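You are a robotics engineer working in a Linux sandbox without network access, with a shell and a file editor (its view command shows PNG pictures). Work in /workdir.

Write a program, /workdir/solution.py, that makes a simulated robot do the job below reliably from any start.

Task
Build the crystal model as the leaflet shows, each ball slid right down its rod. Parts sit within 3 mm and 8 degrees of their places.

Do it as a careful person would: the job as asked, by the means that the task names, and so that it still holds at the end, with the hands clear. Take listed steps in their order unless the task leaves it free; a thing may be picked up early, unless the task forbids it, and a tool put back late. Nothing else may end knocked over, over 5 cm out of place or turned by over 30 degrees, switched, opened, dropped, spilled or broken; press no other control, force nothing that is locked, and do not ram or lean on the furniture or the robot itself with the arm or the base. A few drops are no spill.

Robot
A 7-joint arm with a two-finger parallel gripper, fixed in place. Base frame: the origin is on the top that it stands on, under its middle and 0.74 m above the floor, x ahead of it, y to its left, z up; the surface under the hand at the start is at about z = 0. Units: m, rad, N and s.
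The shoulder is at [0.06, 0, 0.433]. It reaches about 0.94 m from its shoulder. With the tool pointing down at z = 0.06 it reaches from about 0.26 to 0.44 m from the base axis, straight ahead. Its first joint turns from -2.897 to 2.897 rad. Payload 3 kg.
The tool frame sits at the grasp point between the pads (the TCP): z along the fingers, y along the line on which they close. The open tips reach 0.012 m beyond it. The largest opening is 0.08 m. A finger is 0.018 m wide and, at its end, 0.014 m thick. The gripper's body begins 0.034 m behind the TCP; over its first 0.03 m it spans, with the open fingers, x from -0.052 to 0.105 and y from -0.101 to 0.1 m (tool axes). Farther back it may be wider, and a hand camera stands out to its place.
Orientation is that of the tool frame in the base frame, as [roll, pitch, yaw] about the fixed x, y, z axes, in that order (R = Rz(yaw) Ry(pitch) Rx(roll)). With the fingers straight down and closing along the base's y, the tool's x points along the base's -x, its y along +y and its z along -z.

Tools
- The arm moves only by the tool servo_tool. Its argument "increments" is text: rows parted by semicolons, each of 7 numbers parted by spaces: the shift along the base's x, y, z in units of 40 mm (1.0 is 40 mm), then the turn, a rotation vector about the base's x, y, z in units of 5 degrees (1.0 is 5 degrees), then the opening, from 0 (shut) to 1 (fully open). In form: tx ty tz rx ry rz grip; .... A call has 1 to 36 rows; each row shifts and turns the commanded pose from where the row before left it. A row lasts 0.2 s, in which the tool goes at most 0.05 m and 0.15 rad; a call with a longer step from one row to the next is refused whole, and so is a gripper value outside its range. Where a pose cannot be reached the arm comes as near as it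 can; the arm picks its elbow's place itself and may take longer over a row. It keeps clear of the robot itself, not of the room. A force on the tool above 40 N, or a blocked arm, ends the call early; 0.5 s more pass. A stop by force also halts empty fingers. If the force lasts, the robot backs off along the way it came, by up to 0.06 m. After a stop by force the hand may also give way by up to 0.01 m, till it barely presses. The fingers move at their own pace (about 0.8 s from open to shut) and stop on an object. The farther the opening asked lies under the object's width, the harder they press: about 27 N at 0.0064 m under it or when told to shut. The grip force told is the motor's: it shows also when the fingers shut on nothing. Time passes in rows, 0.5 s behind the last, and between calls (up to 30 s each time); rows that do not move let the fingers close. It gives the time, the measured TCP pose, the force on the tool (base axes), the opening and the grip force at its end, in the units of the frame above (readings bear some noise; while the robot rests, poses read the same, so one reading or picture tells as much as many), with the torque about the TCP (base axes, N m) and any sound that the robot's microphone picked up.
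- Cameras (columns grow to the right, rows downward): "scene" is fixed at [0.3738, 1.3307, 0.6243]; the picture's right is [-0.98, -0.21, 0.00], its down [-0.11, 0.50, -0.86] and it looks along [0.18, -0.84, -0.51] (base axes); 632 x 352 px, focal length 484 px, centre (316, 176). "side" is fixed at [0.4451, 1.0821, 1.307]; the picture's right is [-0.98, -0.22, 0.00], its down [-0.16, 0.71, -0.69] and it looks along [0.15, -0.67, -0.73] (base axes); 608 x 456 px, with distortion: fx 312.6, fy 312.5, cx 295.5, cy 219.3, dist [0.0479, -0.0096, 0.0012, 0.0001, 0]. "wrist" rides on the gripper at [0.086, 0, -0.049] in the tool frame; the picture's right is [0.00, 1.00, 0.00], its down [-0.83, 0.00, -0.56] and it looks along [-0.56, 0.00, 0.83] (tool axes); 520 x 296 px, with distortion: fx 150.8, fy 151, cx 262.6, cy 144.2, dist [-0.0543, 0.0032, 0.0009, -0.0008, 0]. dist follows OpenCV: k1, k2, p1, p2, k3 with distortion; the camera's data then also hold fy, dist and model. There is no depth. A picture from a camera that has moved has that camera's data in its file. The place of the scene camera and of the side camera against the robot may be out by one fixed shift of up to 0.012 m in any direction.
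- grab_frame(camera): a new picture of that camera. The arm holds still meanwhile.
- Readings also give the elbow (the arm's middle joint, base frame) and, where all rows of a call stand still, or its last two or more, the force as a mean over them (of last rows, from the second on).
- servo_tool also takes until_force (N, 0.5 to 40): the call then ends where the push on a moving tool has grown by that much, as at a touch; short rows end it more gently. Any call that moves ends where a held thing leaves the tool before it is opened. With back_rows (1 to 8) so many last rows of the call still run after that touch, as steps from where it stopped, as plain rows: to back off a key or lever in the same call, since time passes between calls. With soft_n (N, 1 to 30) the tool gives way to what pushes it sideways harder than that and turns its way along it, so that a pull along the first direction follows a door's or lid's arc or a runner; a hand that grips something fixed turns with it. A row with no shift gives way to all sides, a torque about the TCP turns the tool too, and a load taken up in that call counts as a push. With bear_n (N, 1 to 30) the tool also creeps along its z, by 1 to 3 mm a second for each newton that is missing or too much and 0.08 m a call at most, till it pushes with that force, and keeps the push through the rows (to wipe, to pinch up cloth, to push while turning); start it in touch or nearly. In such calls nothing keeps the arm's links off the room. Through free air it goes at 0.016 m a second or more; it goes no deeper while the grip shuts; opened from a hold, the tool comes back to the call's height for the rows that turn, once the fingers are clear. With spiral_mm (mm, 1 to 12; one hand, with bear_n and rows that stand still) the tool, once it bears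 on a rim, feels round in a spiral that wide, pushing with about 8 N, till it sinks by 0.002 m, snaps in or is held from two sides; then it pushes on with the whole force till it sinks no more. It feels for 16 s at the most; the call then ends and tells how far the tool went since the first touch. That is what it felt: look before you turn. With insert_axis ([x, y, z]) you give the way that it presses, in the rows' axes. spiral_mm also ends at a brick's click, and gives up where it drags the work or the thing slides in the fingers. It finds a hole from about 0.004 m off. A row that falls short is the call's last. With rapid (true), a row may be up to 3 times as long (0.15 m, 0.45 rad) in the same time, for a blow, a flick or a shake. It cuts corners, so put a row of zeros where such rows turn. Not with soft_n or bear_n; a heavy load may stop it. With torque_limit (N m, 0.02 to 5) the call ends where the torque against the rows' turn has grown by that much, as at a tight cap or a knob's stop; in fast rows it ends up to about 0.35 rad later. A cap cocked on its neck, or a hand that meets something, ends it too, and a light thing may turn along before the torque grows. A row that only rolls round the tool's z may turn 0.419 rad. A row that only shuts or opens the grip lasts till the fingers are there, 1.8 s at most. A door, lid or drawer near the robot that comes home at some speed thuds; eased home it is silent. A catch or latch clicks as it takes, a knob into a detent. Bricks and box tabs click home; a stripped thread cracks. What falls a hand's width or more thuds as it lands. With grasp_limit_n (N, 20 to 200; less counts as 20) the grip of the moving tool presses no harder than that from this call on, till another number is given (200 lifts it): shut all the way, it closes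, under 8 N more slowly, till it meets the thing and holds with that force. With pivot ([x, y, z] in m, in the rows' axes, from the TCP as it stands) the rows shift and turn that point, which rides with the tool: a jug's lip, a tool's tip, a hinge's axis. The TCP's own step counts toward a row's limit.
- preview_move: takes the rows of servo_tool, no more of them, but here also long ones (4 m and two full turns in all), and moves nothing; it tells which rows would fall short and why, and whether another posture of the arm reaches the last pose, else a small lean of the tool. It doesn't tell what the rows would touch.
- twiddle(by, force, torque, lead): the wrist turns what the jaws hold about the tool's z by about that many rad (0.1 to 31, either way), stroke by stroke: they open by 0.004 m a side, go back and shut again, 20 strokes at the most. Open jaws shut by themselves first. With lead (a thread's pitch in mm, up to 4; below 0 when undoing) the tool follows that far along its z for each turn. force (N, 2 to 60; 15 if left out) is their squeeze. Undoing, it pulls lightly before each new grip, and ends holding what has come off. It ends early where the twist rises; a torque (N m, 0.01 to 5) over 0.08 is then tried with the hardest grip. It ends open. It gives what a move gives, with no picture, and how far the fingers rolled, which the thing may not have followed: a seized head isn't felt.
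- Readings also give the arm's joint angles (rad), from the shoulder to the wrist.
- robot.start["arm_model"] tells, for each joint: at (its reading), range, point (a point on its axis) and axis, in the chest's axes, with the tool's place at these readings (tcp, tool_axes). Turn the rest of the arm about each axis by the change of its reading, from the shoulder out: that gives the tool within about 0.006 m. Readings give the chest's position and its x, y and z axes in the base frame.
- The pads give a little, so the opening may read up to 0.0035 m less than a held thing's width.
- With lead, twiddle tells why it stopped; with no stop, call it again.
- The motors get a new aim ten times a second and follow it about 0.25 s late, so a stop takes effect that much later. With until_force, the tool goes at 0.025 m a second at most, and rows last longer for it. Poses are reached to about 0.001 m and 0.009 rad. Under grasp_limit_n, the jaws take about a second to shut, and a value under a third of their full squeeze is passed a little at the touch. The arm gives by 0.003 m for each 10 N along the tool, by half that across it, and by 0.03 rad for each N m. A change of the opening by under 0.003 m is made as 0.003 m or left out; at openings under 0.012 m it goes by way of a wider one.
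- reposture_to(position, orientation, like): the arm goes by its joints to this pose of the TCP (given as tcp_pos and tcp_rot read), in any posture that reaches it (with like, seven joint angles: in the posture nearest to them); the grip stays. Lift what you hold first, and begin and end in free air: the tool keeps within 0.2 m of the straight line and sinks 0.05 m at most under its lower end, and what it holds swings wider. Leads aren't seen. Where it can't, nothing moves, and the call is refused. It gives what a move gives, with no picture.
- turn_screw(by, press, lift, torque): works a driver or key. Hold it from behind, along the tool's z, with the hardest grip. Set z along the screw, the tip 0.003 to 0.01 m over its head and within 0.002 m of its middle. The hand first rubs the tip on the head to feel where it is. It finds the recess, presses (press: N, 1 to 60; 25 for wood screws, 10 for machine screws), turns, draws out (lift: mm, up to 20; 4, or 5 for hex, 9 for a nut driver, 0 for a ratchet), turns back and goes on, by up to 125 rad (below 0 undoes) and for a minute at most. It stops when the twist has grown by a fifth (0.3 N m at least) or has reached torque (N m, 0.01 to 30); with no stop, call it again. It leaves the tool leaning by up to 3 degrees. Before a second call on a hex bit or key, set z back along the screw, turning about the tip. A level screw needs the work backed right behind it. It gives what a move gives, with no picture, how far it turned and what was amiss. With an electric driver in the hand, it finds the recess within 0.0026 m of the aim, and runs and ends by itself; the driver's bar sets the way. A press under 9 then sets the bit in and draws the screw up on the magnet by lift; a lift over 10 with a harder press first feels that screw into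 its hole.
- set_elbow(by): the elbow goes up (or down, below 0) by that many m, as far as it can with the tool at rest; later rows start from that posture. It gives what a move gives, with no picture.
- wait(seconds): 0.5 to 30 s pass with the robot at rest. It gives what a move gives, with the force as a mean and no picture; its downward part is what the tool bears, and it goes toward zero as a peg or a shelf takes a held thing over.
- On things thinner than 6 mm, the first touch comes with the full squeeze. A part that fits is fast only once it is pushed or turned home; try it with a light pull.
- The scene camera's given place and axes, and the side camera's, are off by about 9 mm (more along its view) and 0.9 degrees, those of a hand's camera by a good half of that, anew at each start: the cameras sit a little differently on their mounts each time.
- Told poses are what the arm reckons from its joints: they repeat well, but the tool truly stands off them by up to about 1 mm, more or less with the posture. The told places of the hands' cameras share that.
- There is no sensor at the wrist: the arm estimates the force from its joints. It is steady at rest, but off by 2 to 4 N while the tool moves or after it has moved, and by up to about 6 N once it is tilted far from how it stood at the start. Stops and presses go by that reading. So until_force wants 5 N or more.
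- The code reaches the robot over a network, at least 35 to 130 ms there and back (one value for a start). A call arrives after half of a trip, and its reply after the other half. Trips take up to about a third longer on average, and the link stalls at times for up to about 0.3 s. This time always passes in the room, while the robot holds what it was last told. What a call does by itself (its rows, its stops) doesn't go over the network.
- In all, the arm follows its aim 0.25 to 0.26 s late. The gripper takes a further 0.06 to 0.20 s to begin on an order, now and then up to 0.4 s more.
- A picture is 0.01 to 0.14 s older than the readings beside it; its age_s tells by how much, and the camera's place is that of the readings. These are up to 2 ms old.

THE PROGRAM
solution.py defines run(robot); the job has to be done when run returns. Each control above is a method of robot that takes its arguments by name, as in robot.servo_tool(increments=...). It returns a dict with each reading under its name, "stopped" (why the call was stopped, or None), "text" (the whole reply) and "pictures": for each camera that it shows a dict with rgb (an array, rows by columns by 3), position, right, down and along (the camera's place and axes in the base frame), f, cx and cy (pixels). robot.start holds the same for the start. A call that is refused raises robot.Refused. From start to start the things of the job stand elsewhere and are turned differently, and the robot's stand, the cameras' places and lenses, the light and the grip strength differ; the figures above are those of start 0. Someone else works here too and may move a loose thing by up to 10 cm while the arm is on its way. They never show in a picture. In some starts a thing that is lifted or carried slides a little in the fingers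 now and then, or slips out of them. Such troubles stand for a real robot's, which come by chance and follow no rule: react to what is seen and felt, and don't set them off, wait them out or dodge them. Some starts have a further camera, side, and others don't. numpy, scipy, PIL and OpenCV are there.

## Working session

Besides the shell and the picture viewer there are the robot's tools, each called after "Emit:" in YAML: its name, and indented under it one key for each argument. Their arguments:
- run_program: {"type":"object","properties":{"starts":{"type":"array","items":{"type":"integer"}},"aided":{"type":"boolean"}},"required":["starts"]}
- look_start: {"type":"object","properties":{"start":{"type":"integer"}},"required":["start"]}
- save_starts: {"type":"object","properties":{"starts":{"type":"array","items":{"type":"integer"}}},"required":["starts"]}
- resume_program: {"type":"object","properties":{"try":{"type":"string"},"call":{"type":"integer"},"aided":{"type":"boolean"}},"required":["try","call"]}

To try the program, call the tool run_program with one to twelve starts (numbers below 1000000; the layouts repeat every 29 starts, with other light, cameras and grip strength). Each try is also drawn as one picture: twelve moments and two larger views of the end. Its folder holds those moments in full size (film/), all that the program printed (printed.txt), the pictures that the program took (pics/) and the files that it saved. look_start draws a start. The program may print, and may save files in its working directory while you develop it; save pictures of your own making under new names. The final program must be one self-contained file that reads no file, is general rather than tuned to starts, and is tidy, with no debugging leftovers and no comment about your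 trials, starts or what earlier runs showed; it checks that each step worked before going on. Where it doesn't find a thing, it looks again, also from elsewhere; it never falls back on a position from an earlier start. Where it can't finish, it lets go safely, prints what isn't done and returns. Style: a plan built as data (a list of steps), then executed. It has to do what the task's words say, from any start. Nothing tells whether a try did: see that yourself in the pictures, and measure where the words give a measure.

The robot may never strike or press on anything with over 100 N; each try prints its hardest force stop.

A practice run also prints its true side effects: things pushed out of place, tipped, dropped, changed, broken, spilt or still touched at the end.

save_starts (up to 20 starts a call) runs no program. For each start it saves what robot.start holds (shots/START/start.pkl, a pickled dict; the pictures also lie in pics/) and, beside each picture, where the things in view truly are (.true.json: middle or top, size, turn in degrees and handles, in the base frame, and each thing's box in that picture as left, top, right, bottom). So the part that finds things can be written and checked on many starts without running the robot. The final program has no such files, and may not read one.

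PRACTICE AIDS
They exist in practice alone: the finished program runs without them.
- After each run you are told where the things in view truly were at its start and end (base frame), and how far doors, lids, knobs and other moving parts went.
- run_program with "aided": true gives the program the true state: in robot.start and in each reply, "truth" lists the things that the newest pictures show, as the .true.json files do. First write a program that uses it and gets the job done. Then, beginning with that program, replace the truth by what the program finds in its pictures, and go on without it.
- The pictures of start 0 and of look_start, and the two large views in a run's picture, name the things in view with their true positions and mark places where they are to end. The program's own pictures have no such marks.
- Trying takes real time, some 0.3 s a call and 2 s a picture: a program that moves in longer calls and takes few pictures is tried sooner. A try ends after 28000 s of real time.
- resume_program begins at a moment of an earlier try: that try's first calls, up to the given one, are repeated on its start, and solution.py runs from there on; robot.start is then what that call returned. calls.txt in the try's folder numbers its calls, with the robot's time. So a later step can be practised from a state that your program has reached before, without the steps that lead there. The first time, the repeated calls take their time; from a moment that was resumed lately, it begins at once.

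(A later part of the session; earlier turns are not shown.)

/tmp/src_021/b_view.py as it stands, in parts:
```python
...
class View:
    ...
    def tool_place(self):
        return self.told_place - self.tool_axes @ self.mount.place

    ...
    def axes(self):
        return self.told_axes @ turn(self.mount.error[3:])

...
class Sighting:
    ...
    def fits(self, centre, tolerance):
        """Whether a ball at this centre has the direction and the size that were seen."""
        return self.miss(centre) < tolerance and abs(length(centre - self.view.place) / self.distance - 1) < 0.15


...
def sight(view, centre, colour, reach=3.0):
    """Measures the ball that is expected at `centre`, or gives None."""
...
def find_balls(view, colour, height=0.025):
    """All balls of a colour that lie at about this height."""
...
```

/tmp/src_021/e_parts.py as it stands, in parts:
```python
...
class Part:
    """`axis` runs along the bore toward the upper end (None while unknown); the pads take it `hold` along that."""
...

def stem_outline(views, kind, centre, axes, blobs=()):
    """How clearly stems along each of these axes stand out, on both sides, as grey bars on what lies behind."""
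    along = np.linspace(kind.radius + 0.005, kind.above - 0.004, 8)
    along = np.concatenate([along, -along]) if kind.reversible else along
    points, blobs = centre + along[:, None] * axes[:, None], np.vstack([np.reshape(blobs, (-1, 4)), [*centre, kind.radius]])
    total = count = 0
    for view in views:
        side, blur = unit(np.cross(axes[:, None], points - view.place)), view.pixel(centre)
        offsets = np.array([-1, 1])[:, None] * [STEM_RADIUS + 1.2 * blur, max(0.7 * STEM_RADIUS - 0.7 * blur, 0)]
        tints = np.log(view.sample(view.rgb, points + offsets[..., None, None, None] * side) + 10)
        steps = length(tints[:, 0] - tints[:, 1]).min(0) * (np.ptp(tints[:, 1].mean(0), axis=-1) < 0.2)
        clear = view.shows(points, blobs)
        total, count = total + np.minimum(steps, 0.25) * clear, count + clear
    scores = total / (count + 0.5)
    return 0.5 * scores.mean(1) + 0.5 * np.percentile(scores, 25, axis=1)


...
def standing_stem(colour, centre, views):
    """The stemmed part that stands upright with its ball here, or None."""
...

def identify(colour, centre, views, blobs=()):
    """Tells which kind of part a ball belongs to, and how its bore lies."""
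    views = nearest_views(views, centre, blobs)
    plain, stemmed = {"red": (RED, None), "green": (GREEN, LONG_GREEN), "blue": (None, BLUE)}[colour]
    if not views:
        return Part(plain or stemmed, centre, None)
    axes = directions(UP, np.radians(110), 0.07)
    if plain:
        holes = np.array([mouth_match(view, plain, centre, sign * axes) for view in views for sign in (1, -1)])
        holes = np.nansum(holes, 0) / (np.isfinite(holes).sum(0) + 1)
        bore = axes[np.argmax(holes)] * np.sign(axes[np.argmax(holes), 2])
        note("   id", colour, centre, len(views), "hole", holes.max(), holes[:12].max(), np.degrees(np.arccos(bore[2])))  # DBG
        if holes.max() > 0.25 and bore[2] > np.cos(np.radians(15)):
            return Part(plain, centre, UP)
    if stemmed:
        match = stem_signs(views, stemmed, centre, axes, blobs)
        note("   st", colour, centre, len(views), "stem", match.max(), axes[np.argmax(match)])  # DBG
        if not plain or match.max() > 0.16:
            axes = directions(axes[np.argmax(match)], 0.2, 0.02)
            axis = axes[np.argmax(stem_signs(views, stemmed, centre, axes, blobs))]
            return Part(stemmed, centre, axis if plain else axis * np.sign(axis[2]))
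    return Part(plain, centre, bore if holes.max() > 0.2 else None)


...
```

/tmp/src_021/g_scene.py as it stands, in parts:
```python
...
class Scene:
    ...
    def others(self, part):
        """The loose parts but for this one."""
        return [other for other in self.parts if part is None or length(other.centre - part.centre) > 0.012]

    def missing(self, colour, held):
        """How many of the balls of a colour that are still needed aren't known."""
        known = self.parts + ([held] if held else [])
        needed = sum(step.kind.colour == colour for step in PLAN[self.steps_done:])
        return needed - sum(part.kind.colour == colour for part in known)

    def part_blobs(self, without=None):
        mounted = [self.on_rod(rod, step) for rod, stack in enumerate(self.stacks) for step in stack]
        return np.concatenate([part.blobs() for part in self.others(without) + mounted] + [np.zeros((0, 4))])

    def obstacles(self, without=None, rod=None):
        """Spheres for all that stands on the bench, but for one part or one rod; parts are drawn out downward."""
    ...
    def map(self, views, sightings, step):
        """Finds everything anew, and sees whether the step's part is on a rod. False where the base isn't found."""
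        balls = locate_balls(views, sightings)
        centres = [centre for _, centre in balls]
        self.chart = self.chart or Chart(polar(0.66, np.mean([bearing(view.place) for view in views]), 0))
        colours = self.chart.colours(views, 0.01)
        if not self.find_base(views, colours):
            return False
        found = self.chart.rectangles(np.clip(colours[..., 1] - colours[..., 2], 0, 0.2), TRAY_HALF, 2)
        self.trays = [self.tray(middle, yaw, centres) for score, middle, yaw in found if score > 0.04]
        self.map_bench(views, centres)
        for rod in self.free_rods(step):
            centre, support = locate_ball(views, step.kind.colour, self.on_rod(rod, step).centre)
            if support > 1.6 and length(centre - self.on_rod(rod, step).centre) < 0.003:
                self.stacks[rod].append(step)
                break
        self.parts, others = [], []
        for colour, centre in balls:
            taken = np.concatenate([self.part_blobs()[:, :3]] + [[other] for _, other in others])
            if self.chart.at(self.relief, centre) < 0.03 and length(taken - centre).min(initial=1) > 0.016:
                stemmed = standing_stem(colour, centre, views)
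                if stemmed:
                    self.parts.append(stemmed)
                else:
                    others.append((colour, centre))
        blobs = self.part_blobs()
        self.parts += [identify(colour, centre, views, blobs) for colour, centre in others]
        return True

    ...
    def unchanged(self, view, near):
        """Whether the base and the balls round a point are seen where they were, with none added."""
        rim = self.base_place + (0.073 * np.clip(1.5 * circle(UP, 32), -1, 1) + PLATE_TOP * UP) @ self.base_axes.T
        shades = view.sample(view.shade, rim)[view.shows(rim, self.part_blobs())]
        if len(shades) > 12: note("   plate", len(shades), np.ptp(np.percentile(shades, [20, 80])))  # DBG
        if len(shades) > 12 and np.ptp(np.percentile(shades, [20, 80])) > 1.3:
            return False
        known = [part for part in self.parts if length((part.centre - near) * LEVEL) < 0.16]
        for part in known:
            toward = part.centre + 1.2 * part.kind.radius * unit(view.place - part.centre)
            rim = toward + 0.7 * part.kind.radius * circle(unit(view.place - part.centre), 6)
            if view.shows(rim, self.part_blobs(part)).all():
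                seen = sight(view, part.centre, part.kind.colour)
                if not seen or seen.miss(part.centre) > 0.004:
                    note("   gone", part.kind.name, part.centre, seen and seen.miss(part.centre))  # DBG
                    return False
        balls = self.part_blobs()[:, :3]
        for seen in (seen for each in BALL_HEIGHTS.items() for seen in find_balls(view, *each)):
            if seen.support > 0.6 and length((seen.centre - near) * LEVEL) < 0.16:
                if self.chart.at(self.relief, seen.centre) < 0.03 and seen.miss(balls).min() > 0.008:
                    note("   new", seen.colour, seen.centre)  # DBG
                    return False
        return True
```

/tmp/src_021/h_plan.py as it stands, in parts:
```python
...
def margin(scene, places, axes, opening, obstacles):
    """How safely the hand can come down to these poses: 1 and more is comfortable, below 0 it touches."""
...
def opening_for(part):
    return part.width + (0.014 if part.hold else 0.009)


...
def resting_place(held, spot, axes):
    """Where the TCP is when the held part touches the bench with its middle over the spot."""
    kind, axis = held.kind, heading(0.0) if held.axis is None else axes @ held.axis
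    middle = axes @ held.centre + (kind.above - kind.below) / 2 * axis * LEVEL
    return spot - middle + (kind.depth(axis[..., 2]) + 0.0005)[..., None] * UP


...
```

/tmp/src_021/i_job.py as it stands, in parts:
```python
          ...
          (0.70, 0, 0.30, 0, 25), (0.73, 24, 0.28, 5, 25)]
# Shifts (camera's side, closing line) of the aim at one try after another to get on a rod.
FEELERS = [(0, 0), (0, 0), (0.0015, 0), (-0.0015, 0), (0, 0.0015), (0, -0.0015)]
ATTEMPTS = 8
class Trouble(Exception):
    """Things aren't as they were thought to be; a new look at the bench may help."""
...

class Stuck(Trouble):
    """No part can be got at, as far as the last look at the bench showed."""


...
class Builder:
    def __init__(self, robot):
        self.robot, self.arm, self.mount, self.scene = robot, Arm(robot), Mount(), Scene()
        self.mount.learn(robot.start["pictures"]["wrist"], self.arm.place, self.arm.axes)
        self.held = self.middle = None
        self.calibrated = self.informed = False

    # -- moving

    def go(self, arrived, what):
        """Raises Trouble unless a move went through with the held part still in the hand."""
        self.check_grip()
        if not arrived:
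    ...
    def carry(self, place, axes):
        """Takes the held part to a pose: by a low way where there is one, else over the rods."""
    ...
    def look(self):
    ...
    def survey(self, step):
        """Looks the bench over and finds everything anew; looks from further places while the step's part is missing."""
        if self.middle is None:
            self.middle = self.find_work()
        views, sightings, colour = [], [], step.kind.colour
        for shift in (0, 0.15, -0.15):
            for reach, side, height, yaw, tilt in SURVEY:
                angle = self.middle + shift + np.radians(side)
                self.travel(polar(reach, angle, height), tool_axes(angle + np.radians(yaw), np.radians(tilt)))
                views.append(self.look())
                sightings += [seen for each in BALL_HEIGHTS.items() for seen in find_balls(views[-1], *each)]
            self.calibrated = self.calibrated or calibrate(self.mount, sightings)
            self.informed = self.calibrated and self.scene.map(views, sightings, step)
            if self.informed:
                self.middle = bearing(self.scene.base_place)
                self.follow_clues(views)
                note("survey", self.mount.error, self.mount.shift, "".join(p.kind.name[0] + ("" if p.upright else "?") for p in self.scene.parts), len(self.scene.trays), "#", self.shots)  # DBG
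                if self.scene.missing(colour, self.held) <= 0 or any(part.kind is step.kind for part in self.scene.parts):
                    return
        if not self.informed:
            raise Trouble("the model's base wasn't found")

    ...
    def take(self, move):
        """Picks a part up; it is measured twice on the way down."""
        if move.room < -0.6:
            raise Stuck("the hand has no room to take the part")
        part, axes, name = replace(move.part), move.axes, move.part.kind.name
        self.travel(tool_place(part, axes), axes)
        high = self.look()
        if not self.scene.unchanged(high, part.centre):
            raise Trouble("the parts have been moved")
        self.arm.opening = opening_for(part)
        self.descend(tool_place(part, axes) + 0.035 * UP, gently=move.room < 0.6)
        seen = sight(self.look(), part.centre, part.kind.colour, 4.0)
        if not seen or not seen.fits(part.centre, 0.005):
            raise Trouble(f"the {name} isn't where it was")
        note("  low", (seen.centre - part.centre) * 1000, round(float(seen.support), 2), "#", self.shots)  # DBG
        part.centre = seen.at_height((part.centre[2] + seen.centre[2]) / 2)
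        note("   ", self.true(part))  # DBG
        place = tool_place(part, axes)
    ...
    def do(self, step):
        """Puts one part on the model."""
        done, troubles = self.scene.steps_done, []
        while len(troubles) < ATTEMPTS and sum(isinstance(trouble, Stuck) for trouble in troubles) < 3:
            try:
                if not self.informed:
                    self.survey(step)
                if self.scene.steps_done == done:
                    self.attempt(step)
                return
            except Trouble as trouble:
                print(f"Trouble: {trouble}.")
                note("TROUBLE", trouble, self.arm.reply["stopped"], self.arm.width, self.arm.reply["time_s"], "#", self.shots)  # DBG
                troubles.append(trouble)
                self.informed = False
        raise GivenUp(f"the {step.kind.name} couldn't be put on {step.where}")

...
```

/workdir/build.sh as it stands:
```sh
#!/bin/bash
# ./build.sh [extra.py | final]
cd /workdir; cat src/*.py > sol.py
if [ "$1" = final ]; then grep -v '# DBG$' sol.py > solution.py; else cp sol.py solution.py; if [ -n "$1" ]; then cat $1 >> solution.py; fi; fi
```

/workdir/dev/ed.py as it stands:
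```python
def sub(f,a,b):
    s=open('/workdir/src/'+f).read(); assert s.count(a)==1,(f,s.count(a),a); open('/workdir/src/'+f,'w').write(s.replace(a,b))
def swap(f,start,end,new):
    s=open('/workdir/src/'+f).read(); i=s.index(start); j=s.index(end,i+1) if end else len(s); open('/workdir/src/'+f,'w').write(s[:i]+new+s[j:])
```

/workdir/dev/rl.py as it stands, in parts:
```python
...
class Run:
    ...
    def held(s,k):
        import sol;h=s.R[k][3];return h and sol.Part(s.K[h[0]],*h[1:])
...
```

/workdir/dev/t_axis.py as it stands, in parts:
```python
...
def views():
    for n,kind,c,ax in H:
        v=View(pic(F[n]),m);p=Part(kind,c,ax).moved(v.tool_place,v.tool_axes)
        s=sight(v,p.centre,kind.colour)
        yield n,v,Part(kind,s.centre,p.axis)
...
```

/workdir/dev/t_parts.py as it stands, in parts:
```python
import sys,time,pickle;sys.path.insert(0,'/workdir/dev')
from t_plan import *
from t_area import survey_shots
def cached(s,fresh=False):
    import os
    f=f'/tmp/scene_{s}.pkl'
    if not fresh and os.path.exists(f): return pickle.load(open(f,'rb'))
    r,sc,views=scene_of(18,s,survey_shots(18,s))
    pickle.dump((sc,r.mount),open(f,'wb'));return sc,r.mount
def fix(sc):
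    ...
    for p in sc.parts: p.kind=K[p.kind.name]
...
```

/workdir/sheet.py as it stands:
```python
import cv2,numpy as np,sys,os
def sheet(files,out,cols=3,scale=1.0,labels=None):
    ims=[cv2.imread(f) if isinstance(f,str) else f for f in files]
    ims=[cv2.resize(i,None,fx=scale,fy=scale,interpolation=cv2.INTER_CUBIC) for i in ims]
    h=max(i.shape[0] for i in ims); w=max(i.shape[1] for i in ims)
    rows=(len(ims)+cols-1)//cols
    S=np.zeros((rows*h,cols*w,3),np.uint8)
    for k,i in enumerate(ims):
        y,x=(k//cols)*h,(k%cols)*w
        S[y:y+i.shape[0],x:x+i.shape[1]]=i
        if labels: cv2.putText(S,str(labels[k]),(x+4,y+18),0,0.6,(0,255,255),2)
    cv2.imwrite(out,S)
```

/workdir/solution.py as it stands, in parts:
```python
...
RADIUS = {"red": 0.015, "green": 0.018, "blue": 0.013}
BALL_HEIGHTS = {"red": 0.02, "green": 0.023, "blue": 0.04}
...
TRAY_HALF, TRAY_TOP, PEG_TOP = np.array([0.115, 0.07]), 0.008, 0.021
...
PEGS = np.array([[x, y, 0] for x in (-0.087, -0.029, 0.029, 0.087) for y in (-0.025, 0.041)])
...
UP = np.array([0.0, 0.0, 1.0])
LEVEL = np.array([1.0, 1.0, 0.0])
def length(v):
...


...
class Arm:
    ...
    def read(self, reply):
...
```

View /workdir/runs/021_start24/film.png

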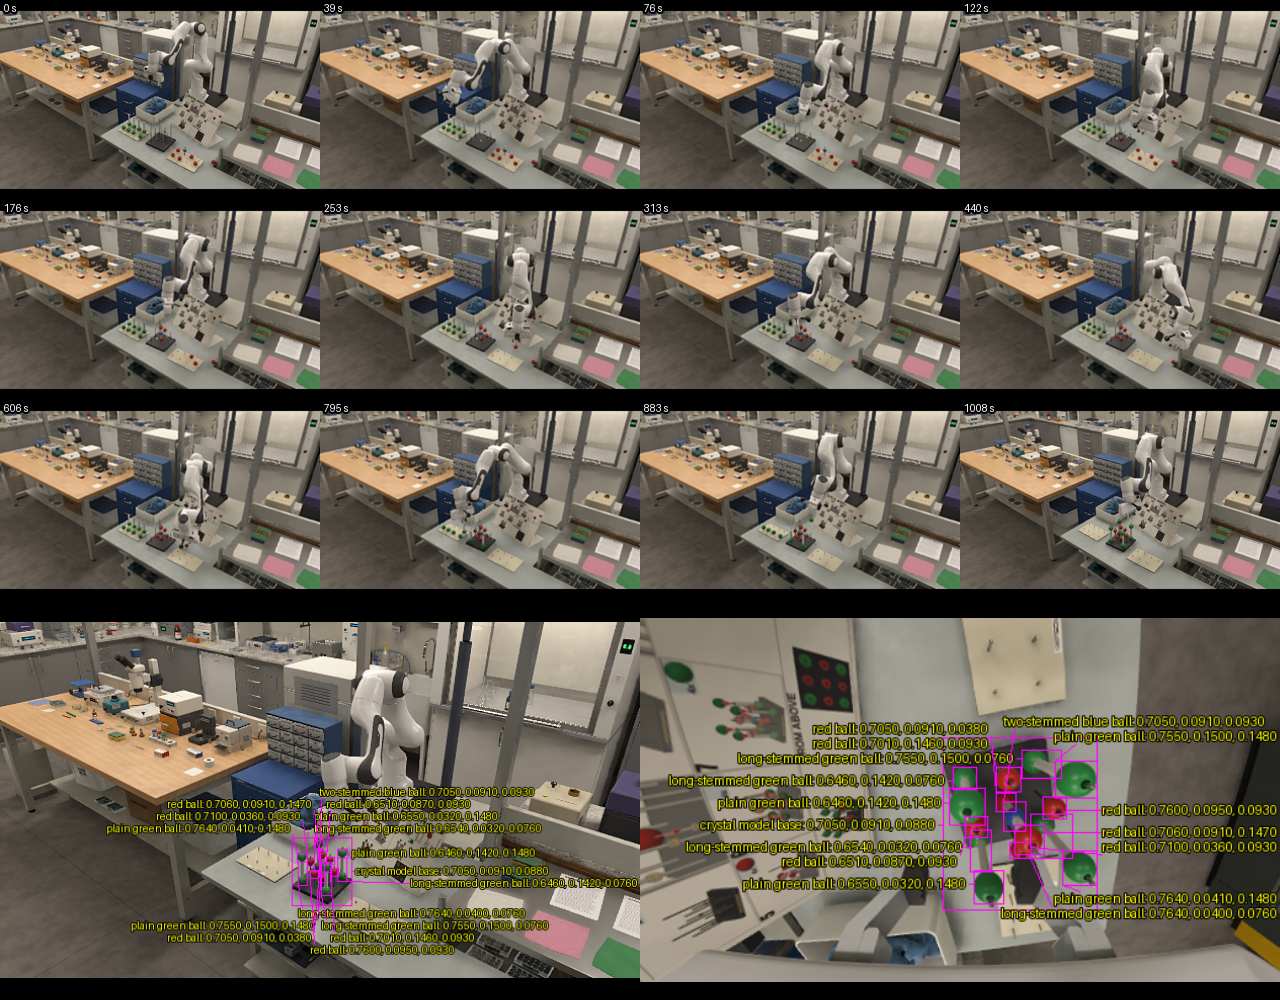

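```bash
cd /workdir && cat dev/t_cart.py dev/t_plan.py dev/t_rel.py; python3 dev/rl.py 21:24 /tmp/a.png 1 0,0,520,296 3 58 59 60 61 62 63 
```

```text
import sys;sys.path.insert(0,'/workdir/dev')
from t_parts import *
OFF=np.array([-0.266, 0.8767, 0.0])
def cart(sc):
    # notch corner: the innermost corner of the 0.165 region on the red side
    P=sc.chart.points[sc.room>0];best=None
    for a in np.radians([0,45]):
        L=P@turn(a*UP);c=np.array([np.percentile(L[:,0],99.7),np.percentile(L[L[:,0]>np.percentile(L[:,0],80),1],0.3),0])
        k=(L[:,0]>c[0]-0.01).sum()
        if best is None or k>best[0]: best=(k,a,c)
    _,a,c=best;R=turn(a*UP);c=c+OFF
    pts=[[c[0]-0.031,c[1]+0.033,z,0.0125] for z in np.arange(0,0.146,0.005)]
    pts+=[[c[0]-0.028-x,c[1]+0.027+y,z,0.004] for x in np.arange(0,0.2,0.01) for y in np.arange(0,0.15,0.01) for z in (0.08,0.11)]
    pts=np.array(pts);pts[:,:3]=pts[:,:3]@R.T;return pts
def real_gap(sc,part,axes):
    d=sc.distances;sc.distances=d*0+1
    g=margin(sc,tool_place(part,axes)[None],axes[None],opening_for(part),cart(sc))[0];sc.distances=d;return g
if __name__=='__main__':
  for s in [int(a) for a in sys.argv[2:]]:
    sc,m=cached(s,sys.argv[1]=='f');fix(sc);post=cart(sc)[0,:3]
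    for p in sc.parts:
        if p.kind is RED and length((p.centre-post)*LEVEL)<0.13 or (p.kind is GREEN and not p.upright):
            def show(n,m):
                return '%s %.2f yaw %d tilt %d real %.1f'%(n,m.room,np.degrees((azimuth(m.axes[:,0])-bearing(p.centre)+np.pi)%(2*np.pi)-np.pi),np.degrees(np.arcsin(m.axes[2,0])),real_gap(sc,m.part,m.axes)) if m.part else n+' none'
            t=time.time()
            print(s,p.kind.name[0],'r %.2f post %.3f'%(reach_of(p.centre),length((p.centre-post)*LEVEL)),'|',show('pick',choose_pick(sc,[p],FACES)) if p.upright else show('turn',choose_turn(sc,p)) if p.axis is not None else '','|',show('carry',choose_carry(sc,p)),round(time.time()-t,1))
import sys,time;sys.path.insert(0,'/workdir/dev')
from rl import *
import os;os.chdir('/tmp/sm')
import sol
from sol import *
np.set_printoptions(precision=3,suppress=True,linewidth=200)
def scene_of(n,s,shots):
    r=Run(n,s);views=[r.view(k) for k in shots]
    si=[x for v in views for e in BALL_HEIGHTS.items() for x in find_balls(v,*e)]
    if not r.mount.error.any(): assert calibrate(r.mount,si)
    sc=Scene();assert sc.map(views,si,PLAN[0]);return r,sc,views
if __name__=='__main__':
  for s in (13,23,24):
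    r,sc,views=scene_of(10,s,range(2,10) if s!=13 else range(3,11))
    print(s,[(p.kind.name[0],p.upright) for p in sc.parts])
    for c in RADIUS:
        t=time.time();print(c,sc.missing(c,None),sc.clues(views,c),round(time.time()-t,2))
    for kind,rods in ((RED,CENTRE),(BLUE,CENTRE),(RED,FACES),(LONG_GREEN,CORNERS),(GREEN,CORNERS)):
        t=time.time();m=choose_pick(sc,[p for p in sc.parts if p.kind is kind and p.upright],rods);print(kind.name,m.room,round(time.time()-t,2))
        t=time.time();c=choose_carry(sc,m.part);print('   carry',c.room,c.spot,round(time.time()-t,2))
    for p in sc.parts:
        if not p.upright:
            t=time.time();m=choose_turn(sc,p) if p.axis is not None else None;print('turn',p.kind.name,p.centre,p.axis,m and (m.room,m.spot),round(time.time()-t,2))
            t=time.time();m=choose_carry(sc,p);print('carry',m.room,m.spot,round(time.time()-t,2))
            for yaw in np.radians([-240,-180,-120,-60,0])+bearing(p.centre):
                po=choose_look(sc,p.centre,yaw,r.mount.place,0.14)
                print('   look',po and (po[0],length(po[0]+po[1]@r.mount.place-p.centre).round(3)))
    # made-up lying stems
    rng=np.random.default_rng(0)
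    for kind in (BLUE,LONG_GREEN):
        for k in range(6):
            spots=sc.chart.points[(sc.room>0.05)&(reach_of(sc.chart.points)>0.55)&(reach_of(sc.chart.points)<0.84)]
            c=spots[rng.integers(len(spots))]+kind.radius*UP;a=heading(rng.uniform(0,6.28));a=unit(a-0.14*UP)
            p=Part(kind,c,a if kind is LONG_GREEN else -a)
            t=time.time();m=choose_turn(sc,p);t1=time.time()-t;t=time.time();m2=choose_carry(sc,p)
            print(kind.name[:4],'r',reach_of(c).round(2),'lie',np.degrees((azimuth(a)-bearing(c)+np.pi)%(2*np.pi)-np.pi).round(),'turn',round(m.room,2),m.part and (round(m.part.hold,3),np.degrees(np.arcsin([m.axes[2,0],m.turned[2,0]])).round()),round(t1,1),'carry',round(m2.room,2),m2.part.hold,round(time.time()-t,1))
import sys;sys.path.insert(0,'/workdir/dev')
from t_parts import *
from sheet import sheet
ims=[];S=[int(a) for a in sys.argv[1:]]
for s in S:
    sc,m=cached(s);fix(sc)
    im=cv2.applyColorMap(np.uint8(np.clip(sc.relief/0.28,0,1)*255),cv2.COLORMAP_TURBO)
    im=cv2.resize(im,None,fx=2,fy=2,interpolation=cv2.INTER_NEAREST)
    for p in sc.parts:
        i,j=((p.centre-sc.chart.corner)[:2]/0.002).astype(int);cv2.circle(im,(int(j),int(i)),int(p.kind.radius/0.002),(255,255,255),1)
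    ims.append(np.ascontiguousarray(np.rot90(im,2))[60:580,60:580])
sheet(ims,'/tmp/a.png',2,1.0,S)
```

View /tmp/a.png

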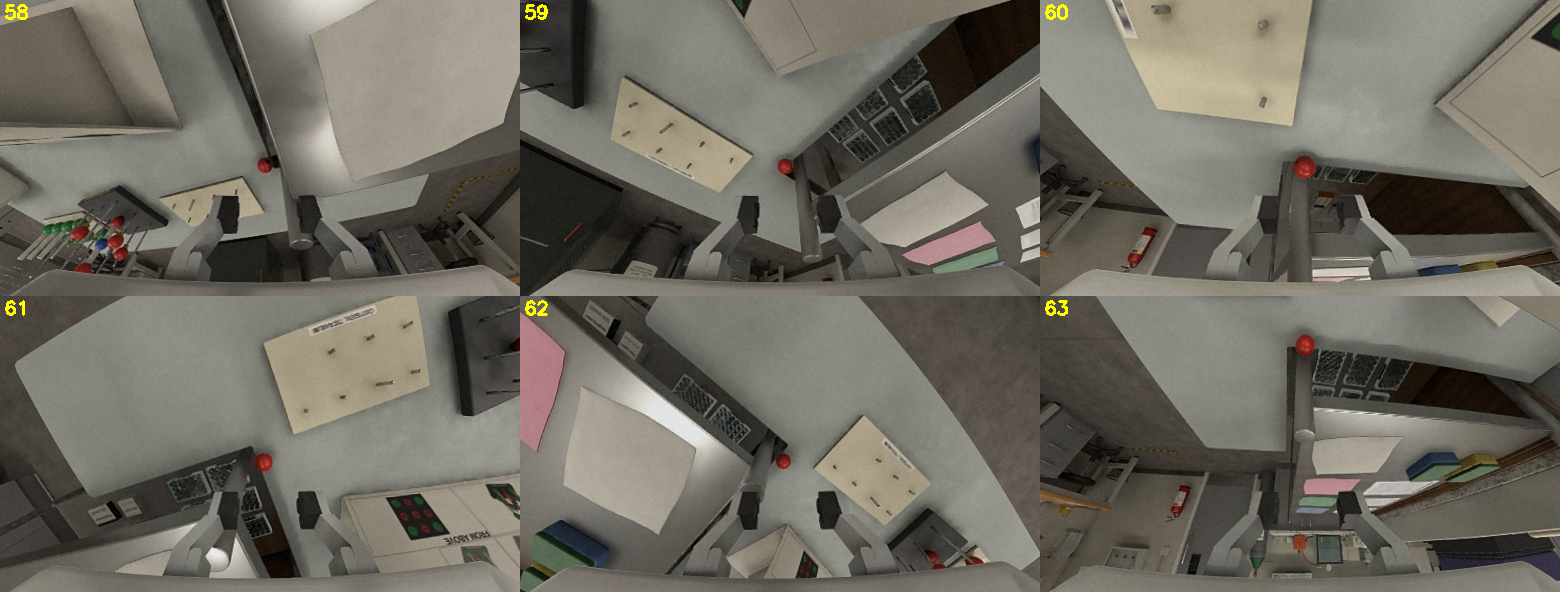

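```bash
cd /workdir && ./build.sh final && awk 'length>120{print FILENAME": "FNR": "length": "$0}' solution.py | cut -c1-190; python3 -m pyflakes solution.py 2>&1 | head; wc solution.py; grep -n 'others(\|part_blobs(\|obstacles(' solution.py | cut -c1-170; for s in 0 24 13; do grep -B3 -e DROP runs/021_start$s/notes.txt | cut -c1-140; grep -e DROP -A1 runs/021_start$s/notes.txt | tail -1 | rev | cut -c1-22 | rev;  grep -B8 -e DROP runs/021_start$s/notes.txt | grep ^pick; done
```

```text
solution.py: 618: 123:         group = [seen for seen in (sight(view, centre, colour) for view in views) if seen and seen.fits(centre, tolerance)]
solution.py: 722: 124:     points, blobs = centre + along[:, None] * axes[:, None], np.vstack([np.reshape(blobs, (-1, 4)), [*centre, kind.radius]])
solution.py: 1017: 121:         pegs = [[*(peg + (PEG_TOP - 0.003) * UP), 0.003] for middle, axes in self.trays for peg in middle + PEGS @ axes.T
solution.py: 1166: 121:     """The tool axes to take a part; if it goes on the bench, the spot and the tool axes there. See margin for `room`."""
solution.py: 1395: 122:     """A tool pose for a low and close view of a point from one side, or None. `eye` is the camera's place on the tool."""
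solution.py: 1466: 172: SURVEY = [(0.35, 18, 0.42, -180, 0), (0.35, -5, 0.42, -180, 0), (0.42, 8, 0.42, -180, 0), (0.55, 0, 0.42, -180, 0), (0.62, -22, 0.33, -205, 10), (0.62, 22, 0.33, -155
solution.py: 1574: 121:         """Looks the bench over and finds everything anew; looks from further places while the step's part is missing."""
solution.py: 1589: 122:                 if self.scene.missing(colour, self.held) <= 0 or any(part.kind is step.kind for part in self.scene.parts):
solution.py: 1675: 125:         self.carry(resting_place(self.held, spot, axes) + (0.025 + self.held.kind.above * self.held.kind.stemmed) * UP, axes)
python3.13: No module named pyflakes
 1852 11152 92248 solution.py
999:    def others(self, part):
1009:    def part_blobs(self, without=None):
1011:        return np.concatenate([part.blobs() for part in self.others(without) + mounted] + [np.zeros((0, 4))])
1013:    def obstacles(self, without=None, rod=None):
1019:        parts = self.part_blobs(without)
1032:        blobs = [np.concatenate([self.part_blobs()] + ([held.moved(v.tool_place, v.tool_axes).blobs()] if held else []))
1057:            taken = np.concatenate([self.part_blobs()[:, :3]] + [[other] for _, other in others])
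1064:        blobs = self.part_blobs()
1073:        points, hits, blobs = points[hits.sum(0) > 1.2], hits[:, hits.sum(0) > 1.2], self.part_blobs()
1135:        shades = view.sample(view.shade, rim)[view.shows(rim, self.part_blobs())]
1142:            if view.shows(rim, self.part_blobs(part)).all():
1146:        balls = self.part_blobs()[:, :3]
1263:    return margin(scene, tool_place(part, axes), axes, opening_for(part), np.vstack([scene.obstacles(part), own_stems]))
1269:    return margin(scene, places, axes, opening_for(part), scene.obstacles(rod=rod))
1309:    others = length((points[:, None] - scene.part_blobs(part)[:, :3]) * LEVEL).min(1, initial=1.0)
1325:    return margin(scene, resting_place(held, spots[:, None], turned), turned, opening_for(held), scene.obstacles(part))
1399:    usable = margin(scene, places, axes, 0.04, scene.obstacles()) > 1
1430:    obstacles, heights = scene.obstacles() + [0, 0, 0, 0.005], np.full(len(places), 0.35)
1599:                if part and length(self.scene.part_blobs()[:, :3] - part.centre).min(initial=1) > 0.016:
1618:                blobs = self.scene.part_blobs(Part(None, point, None))
1626:        if found is None or len(self.scene.others(found)) < len(self.scene.others(part)):
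1628:        self.scene.parts = self.scene.others(part) + [found]
1658:        self.scene.parts = self.scene.others(part)
  low [-0.3779 -1.3661 -0.3131] 1.000 # 89
    true err [ 0.8 -1.4 -0.5] tilt 0
    at [-0.3285 -0.179   0.2053] 
DROP plain green ball [0.7387 0.3502 0.0508] r 0.764 base 0.192
pick plain green ball [0.7392 0.3519 0.0246] r 0.765 room 1.393 tilt 15.000 t 453.200
    at [ 0.1561 -0.2402  0.0622] 
    got 0.013 [-0.9  0.7  0.3]
  rod 6 3.235
DROP long-stemmed green ball [ 0.6215 -0.025   0.1655] r 0.562 base 0.143
pick long-stemmed green ball [ 0.7009 -0.0898  0.0251] r 0.647 room 3.041 tilt 15.000 t 787.800
    at [-0.335   0.153   0.7846] 
    got 0.028 [ 0.9  0.9 -1.5]
  rod 1 0.846
DROP red ball [0.3355 0.5305 0.1508] r 0.598 base 0.141
pick red ball [0.3875 0.5917 0.0216] r 0.676 room 0.789 tilt 5.000 t 143.000bash: rev: command not found
bash: rev: command not found
bash: rev: command not found
bash: rev: command not found
bash: rev: command not found
bash: rev: command not found
```

```bash
cd /workdir && cat > /tmp/e2.py <<'E'
import sys,re;sys.path.insert(0,'/workdir/dev')
from ed import *
sub('e_parts.py','''        group = [seen for seen in (sight(view, centre, colour) for view in views) if seen and seen.fits(centre, tolerance)]
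''','''        sightings = [sight(view, centre, colour) for view in views]
        group = [seen for seen in sightings if seen and seen.fits(centre, tolerance)]
''')
sub('e_parts.py','''    points, blobs = centre + along[:, None] * axes[:, None], np.vstack([np.reshape(blobs, (-1, 4)), [*centre, kind.radius]])
''','''    points, blobs = centre + along[:, None] * axes[:, None], np.vstack([blobs, [*centre, kind.radius]])
''')
sub('e_parts.py','def stem_outline(views, kind, centre, axes, blobs=()):','def stem_outline(views, kind, centre, axes, blobs):')
sub('e_parts.py','def identify(colour, centre, views, blobs=()):','def identify(colour, centre, views, blobs):')
swap('g_scene.py','    def others(self, part):','    def missing(','''    def others(self, without):
        """The loose parts, but for the one whose ball is at `without`."""
        return [part for part in self.parts if without is None or length(part.centre - without) > 0.012]

''')
sub('g_scene.py','''        pegs = [[*(peg + (PEG_TOP - 0.003) * UP), 0.003] for middle, axes in self.trays for peg in middle + PEGS @ axes.T
                if without is None or length((peg - without.centre) * LEVEL) > 0.012]
''','''        pegs = [[*(peg + (PEG_TOP - 0.003) * UP), 0.003] for middle, axes in self.trays
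                for peg in middle + PEGS @ axes.T if without is None or length((peg - without) * LEVEL) > 0.012]
''')
sub('g_scene.py','self.part_blobs(part)).all()','self.part_blobs(part.centre)).all()')
sub('g_scene.py','''        for seen in (seen for each in BALL_HEIGHTS.items() for seen in find_balls(view, *each)):
            if seen.support > 0.6 and length((seen.centre - near) * LEVEL) < 0.16:
''','''        for seen in sight_balls(view, {part.kind.colour for part in self.parts}):
            if seen.support > 0.6 and length((seen.centre - near) * LEVEL) < 0.16:
''')
s=open('/workdir/src/b_view.py').read()
open('/workdir/src/b_view.py','w').write(s+'''

def sight_balls(view, colours=tuple(RADIUS)):
    return [seen for colour in colours for seen in find_balls(view, colour, BALL_HEIGHTS[colour])]
''')
s=open('/workdir/src/h_plan.py').read()
s=s.replace('scene.obstacles(part)','scene.obstacles(part.centre)').replace('scene.part_blobs(part)','scene.part_blobs(part.centre)')
open('/workdir/src/h_plan.py','w').write(s)
sub('h_plan.py','''    """The tool axes to take a part; if it goes on the bench, the spot and the tool axes there. See margin for `room`."""''','''    """The least margin, the tool axes to take a part and, if it goes on the bench, the spot and the axes there."""''')
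sub('h_plan.py','''    """A tool pose for a low and close view of a point from one side, or None. `eye` is the camera's place on the tool."""''','''    """A tool pose for a close view of a point from one side, or None. `eye` is the camera's place on the tool."""''')
sub('h_plan.py','''    return margin(scene, tool_place(part, axes), axes, opening_for(part), np.vstack([scene.obstacles(part.centre), own_stems]))''','''    obstacles = np.vstack([scene.obstacles(part.centre), own_stems])
    return margin(scene, tool_place(part, axes), axes, opening_for(part), obstacles)''')
sub('h_plan.py','''    return margin(scene, resting_place(held, spots[:, None], turned), turned, opening_for(held), scene.obstacles(part.centre))''','''    places = resting_place(held, spots[:, None], turned)
    return margin(scene, places, turned, opening_for(held), scene.obstacles(part.centre))''')
swap('i_job.py','SURVEY = [','# Shifts','''SURVEY = [(0.35, 18, 0.42, -180, 0), (0.35, -5, 0.42, -180, 0), (0.42, 8, 0.42, -180, 0), (0.55, 0, 0.42, -180, 0),
          (0.62, -22, 0.33, -205, 10), (0.62, 22, 0.33, -155, 10), (0.70, 22, 0.28, -75, 20),
          (0.70, -22, 0.28, -85, 15), (0.73, -22, 0.28, 0, 25), (0.70, 0, 0.30, 0, 25), (0.73, 24, 0.28, 5, 25)]
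''')
sub('i_job.py','''class Stuck(Trouble):''','''class Moved(Trouble):
    """The parts round the one to be taken don't look as they did."""


class Stuck(Trouble):''')
sub('i_job.py','''        self.calibrated = self.informed = False
''','''        self.calibrated = self.informed = False
        self.troubles = []

    def met(self, kind):
        """How often this kind of trouble has come up in the present step."""
        return sum(isinstance(trouble, kind) for trouble in self.troubles)
''')
sub('i_job.py','''        """Looks the bench over and finds everything anew; looks from further places while the step's part is missing."""''','''        """Looks the bench over and finds everything anew; from further places while the step's part is missing."""''')
sub('i_job.py','''sightings += [seen for each in BALL_HEIGHTS.items() for seen in find_balls(views[-1], *each)]''','''sightings += sight_balls(views[-1])''')
sub('i_job.py','''        views, sightings, colour = [], [], step.kind.colour
''','''        views, sightings, kind = [], [], step.kind
''')
sub('i_job.py','''if self.scene.missing(colour, self.held) <= 0 or any(part.kind is step.kind for part in self.scene.parts):''','''if self.scene.missing(kind.colour, self.held) <= 0 or any(p.kind is kind for p in self.scene.parts):''')
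sub('i_job.py','''                blobs = self.scene.part_blobs(Part(None, point, None))
                part = standing_stem(colour, centre, views) or identify(colour, centre, views, blobs)
''','''                blobs = self.scene.part_blobs(point)
                part = standing_stem(colour, centre, views) or identify(colour, centre, views, blobs)
''')
sub('i_job.py','''len(self.scene.others(found)) < len(self.scene.others(part)):''','''len(self.scene.others(found.centre)) < len(self.scene.others(part.centre)):''')
sub('i_job.py','''self.scene.others(part) + [found]''','''self.scene.others(part.centre) + [found]''')
sub('i_job.py','''self.scene.parts = self.scene.others(part)\n''','''self.scene.parts = self.scene.others(part.centre)\n''')
sub('i_job.py','''        high = self.look()
        if not self.scene.unchanged(high, part.centre):
            raise Trouble("the parts have been moved")
''','''        if self.met(Moved) < 2 and not self.scene.unchanged(self.look(), part.centre):
            raise Moved("the parts seem to have been moved")
''')
sub('i_job.py','''        self.carry(resting_place(self.held, spot, axes) + (0.025 + self.held.kind.above * self.held.kind.stemmed) * UP, axes)
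        if self.held.kind.stemmed:
''','''        kind = self.held.kind
        self.carry(resting_place(self.held, spot, axes) + (0.025 + kind.above * kind.stemmed) * UP, axes)
        if kind.stemmed:
''')
sub('i_job.py','''        done, troubles = self.scene.steps_done, []
        while len(troubles) < ATTEMPTS and sum(isinstance(trouble, Stuck) for trouble in troubles) < 3:
''','''        done, self.troubles = self.scene.steps_done, []
        while self.met(Trouble) < ATTEMPTS and self.met(Stuck) < 3:
''')
sub('i_job.py','                troubles.append(trouble)','                self.troubles.append(trouble)')
E
python3 /tmp/e2.py && ./build.sh final && awk 'length>120{print FILENAME": "FNR": "length": "$0}' solution.py | cut -c1-190; ./build.sh; python3 dev/smoke.py 21:0 60; grep -c . /tmp/sm/notes.txt; grep -e TROUBLE -e shift /tmp/sm/notes.txt | cut -c1-150
```

```text
Trouble: the parts seem to have been moved.
31
TROUBLE the parts seem to have been moved None 0.080 0.000 # 14Traceback (most recent call last):
  File "/workdir/dev/smoke.py", line 25, in <module>
    try: runpy.run_path('/workdir/solution.py')['run'](R())
         ~~~~~~~~~~~~~~~~~~~~~~~~~~~~~~~~~~~~~~~~~~~~~^^^^^
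  File "/workdir/solution.py", line 1917, in run
    builder.do(step)
    ~~~~~~~~~~^^^^^^
  File "/workdir/solution.py", line 1893, in do
    self.survey(step)
    ~~~~~~~~~~~^^^^^^
  File "/workdir/solution.py", line 1638, in survey
    self.informed = self.calibrated and self.scene.map(views, sightings, step)
                                        ~~~~~~~~~~~~~~^^^^^^^^^^^^^^^^^^^^^^^^
  File "/workdir/solution.py", line 1073, in map
    self.map_bench(views, centres)
    ~~~~~~~~~~~~~~^^^^^^^^^^^^^^^^
  File "/workdir/solution.py", line 1131, in map_bench
    ball = length((points[:, :, None] - balls) * LEVEL).min(-1)
                   ~~~~~~~~~~~~~~~~~~~^~~~~~~
ValueError: operands could not be broadcast together with shapes (320,320,1,3) (0,) 
```

```bash
cd /workdir && tail -9 /tmp/sm/notes.txt | cut -c1-200; sed -n 22,28p runs/021_start0/notes.txt | cut -c1-200
```

```text
   id green [0.8113 0.2611 0.0246] 6 hole 0.642 0.642 0.000
   id green [0.8475 0.2155 0.0248] 6 hole 0.587 0.578 7.844
survey [-0.0014  0.0004  0.0069  0.0005 -0.0042 -0.0074] [ 0.001  -0.0008 -0.0011] lllltrrrprrrppp 2 # 13
pick red ball [0.5054 0.5939 0.0214] r 0.742 room 1.054 tilt 15.000 t 0.000
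   plate 32 0.824
   gone two-stemmed blue ball [0.4176 0.5883 0.0497] None
TROUBLE the parts seem to have been moved None 0.080 0.000 # 14
   support []
   base [ 7.3183 12.5136 -0.0062] 0.634
   id green [0.7754 0.3064 0.0247] 6 hole 0.745 0.745 3.200
   id green [0.8115 0.2609 0.0246] 6 hole 0.643 0.643 0.000
   id green [0.8477 0.2153 0.0248] 5 hole 0.604 0.604 0.000
survey [-0.0014  0.0005  0.0063 -0.     -0.0042 -0.0074] [ 0.0006 -0.0007 -0.0003] lllltrrrprrrppp 2 # 13
pick red ball [0.4647 0.6347 0.0215] r 0.753 room 1.153 tilt 5.000 t 42.900
   plate 32 0.239
  low [-1.5954 -0.8558 -0.5455] 1.000 # 15
```

```bash
cd /workdir && python3 - <<'E'
import sys;sys.path.insert(0,'/workdir/dev')
from ed import *
sub('g_scene.py','ball = length((points[:, :, None] - balls) * LEVEL).min(-1)','ball = length((points[:, :, None] - balls) * LEVEL).min(-1, initial=1.0)')
sub('g_scene.py','centres = [centre for _, centre in balls]','centres = np.reshape([centre for _, centre in balls], (-1, 3))')
E
./build.sh; python3 dev/smoke.py 19:0 45; grep -e TROUBLE -e shift /tmp/sm/notes.txt | cut -c1-150
```

```text
smoke ok
```

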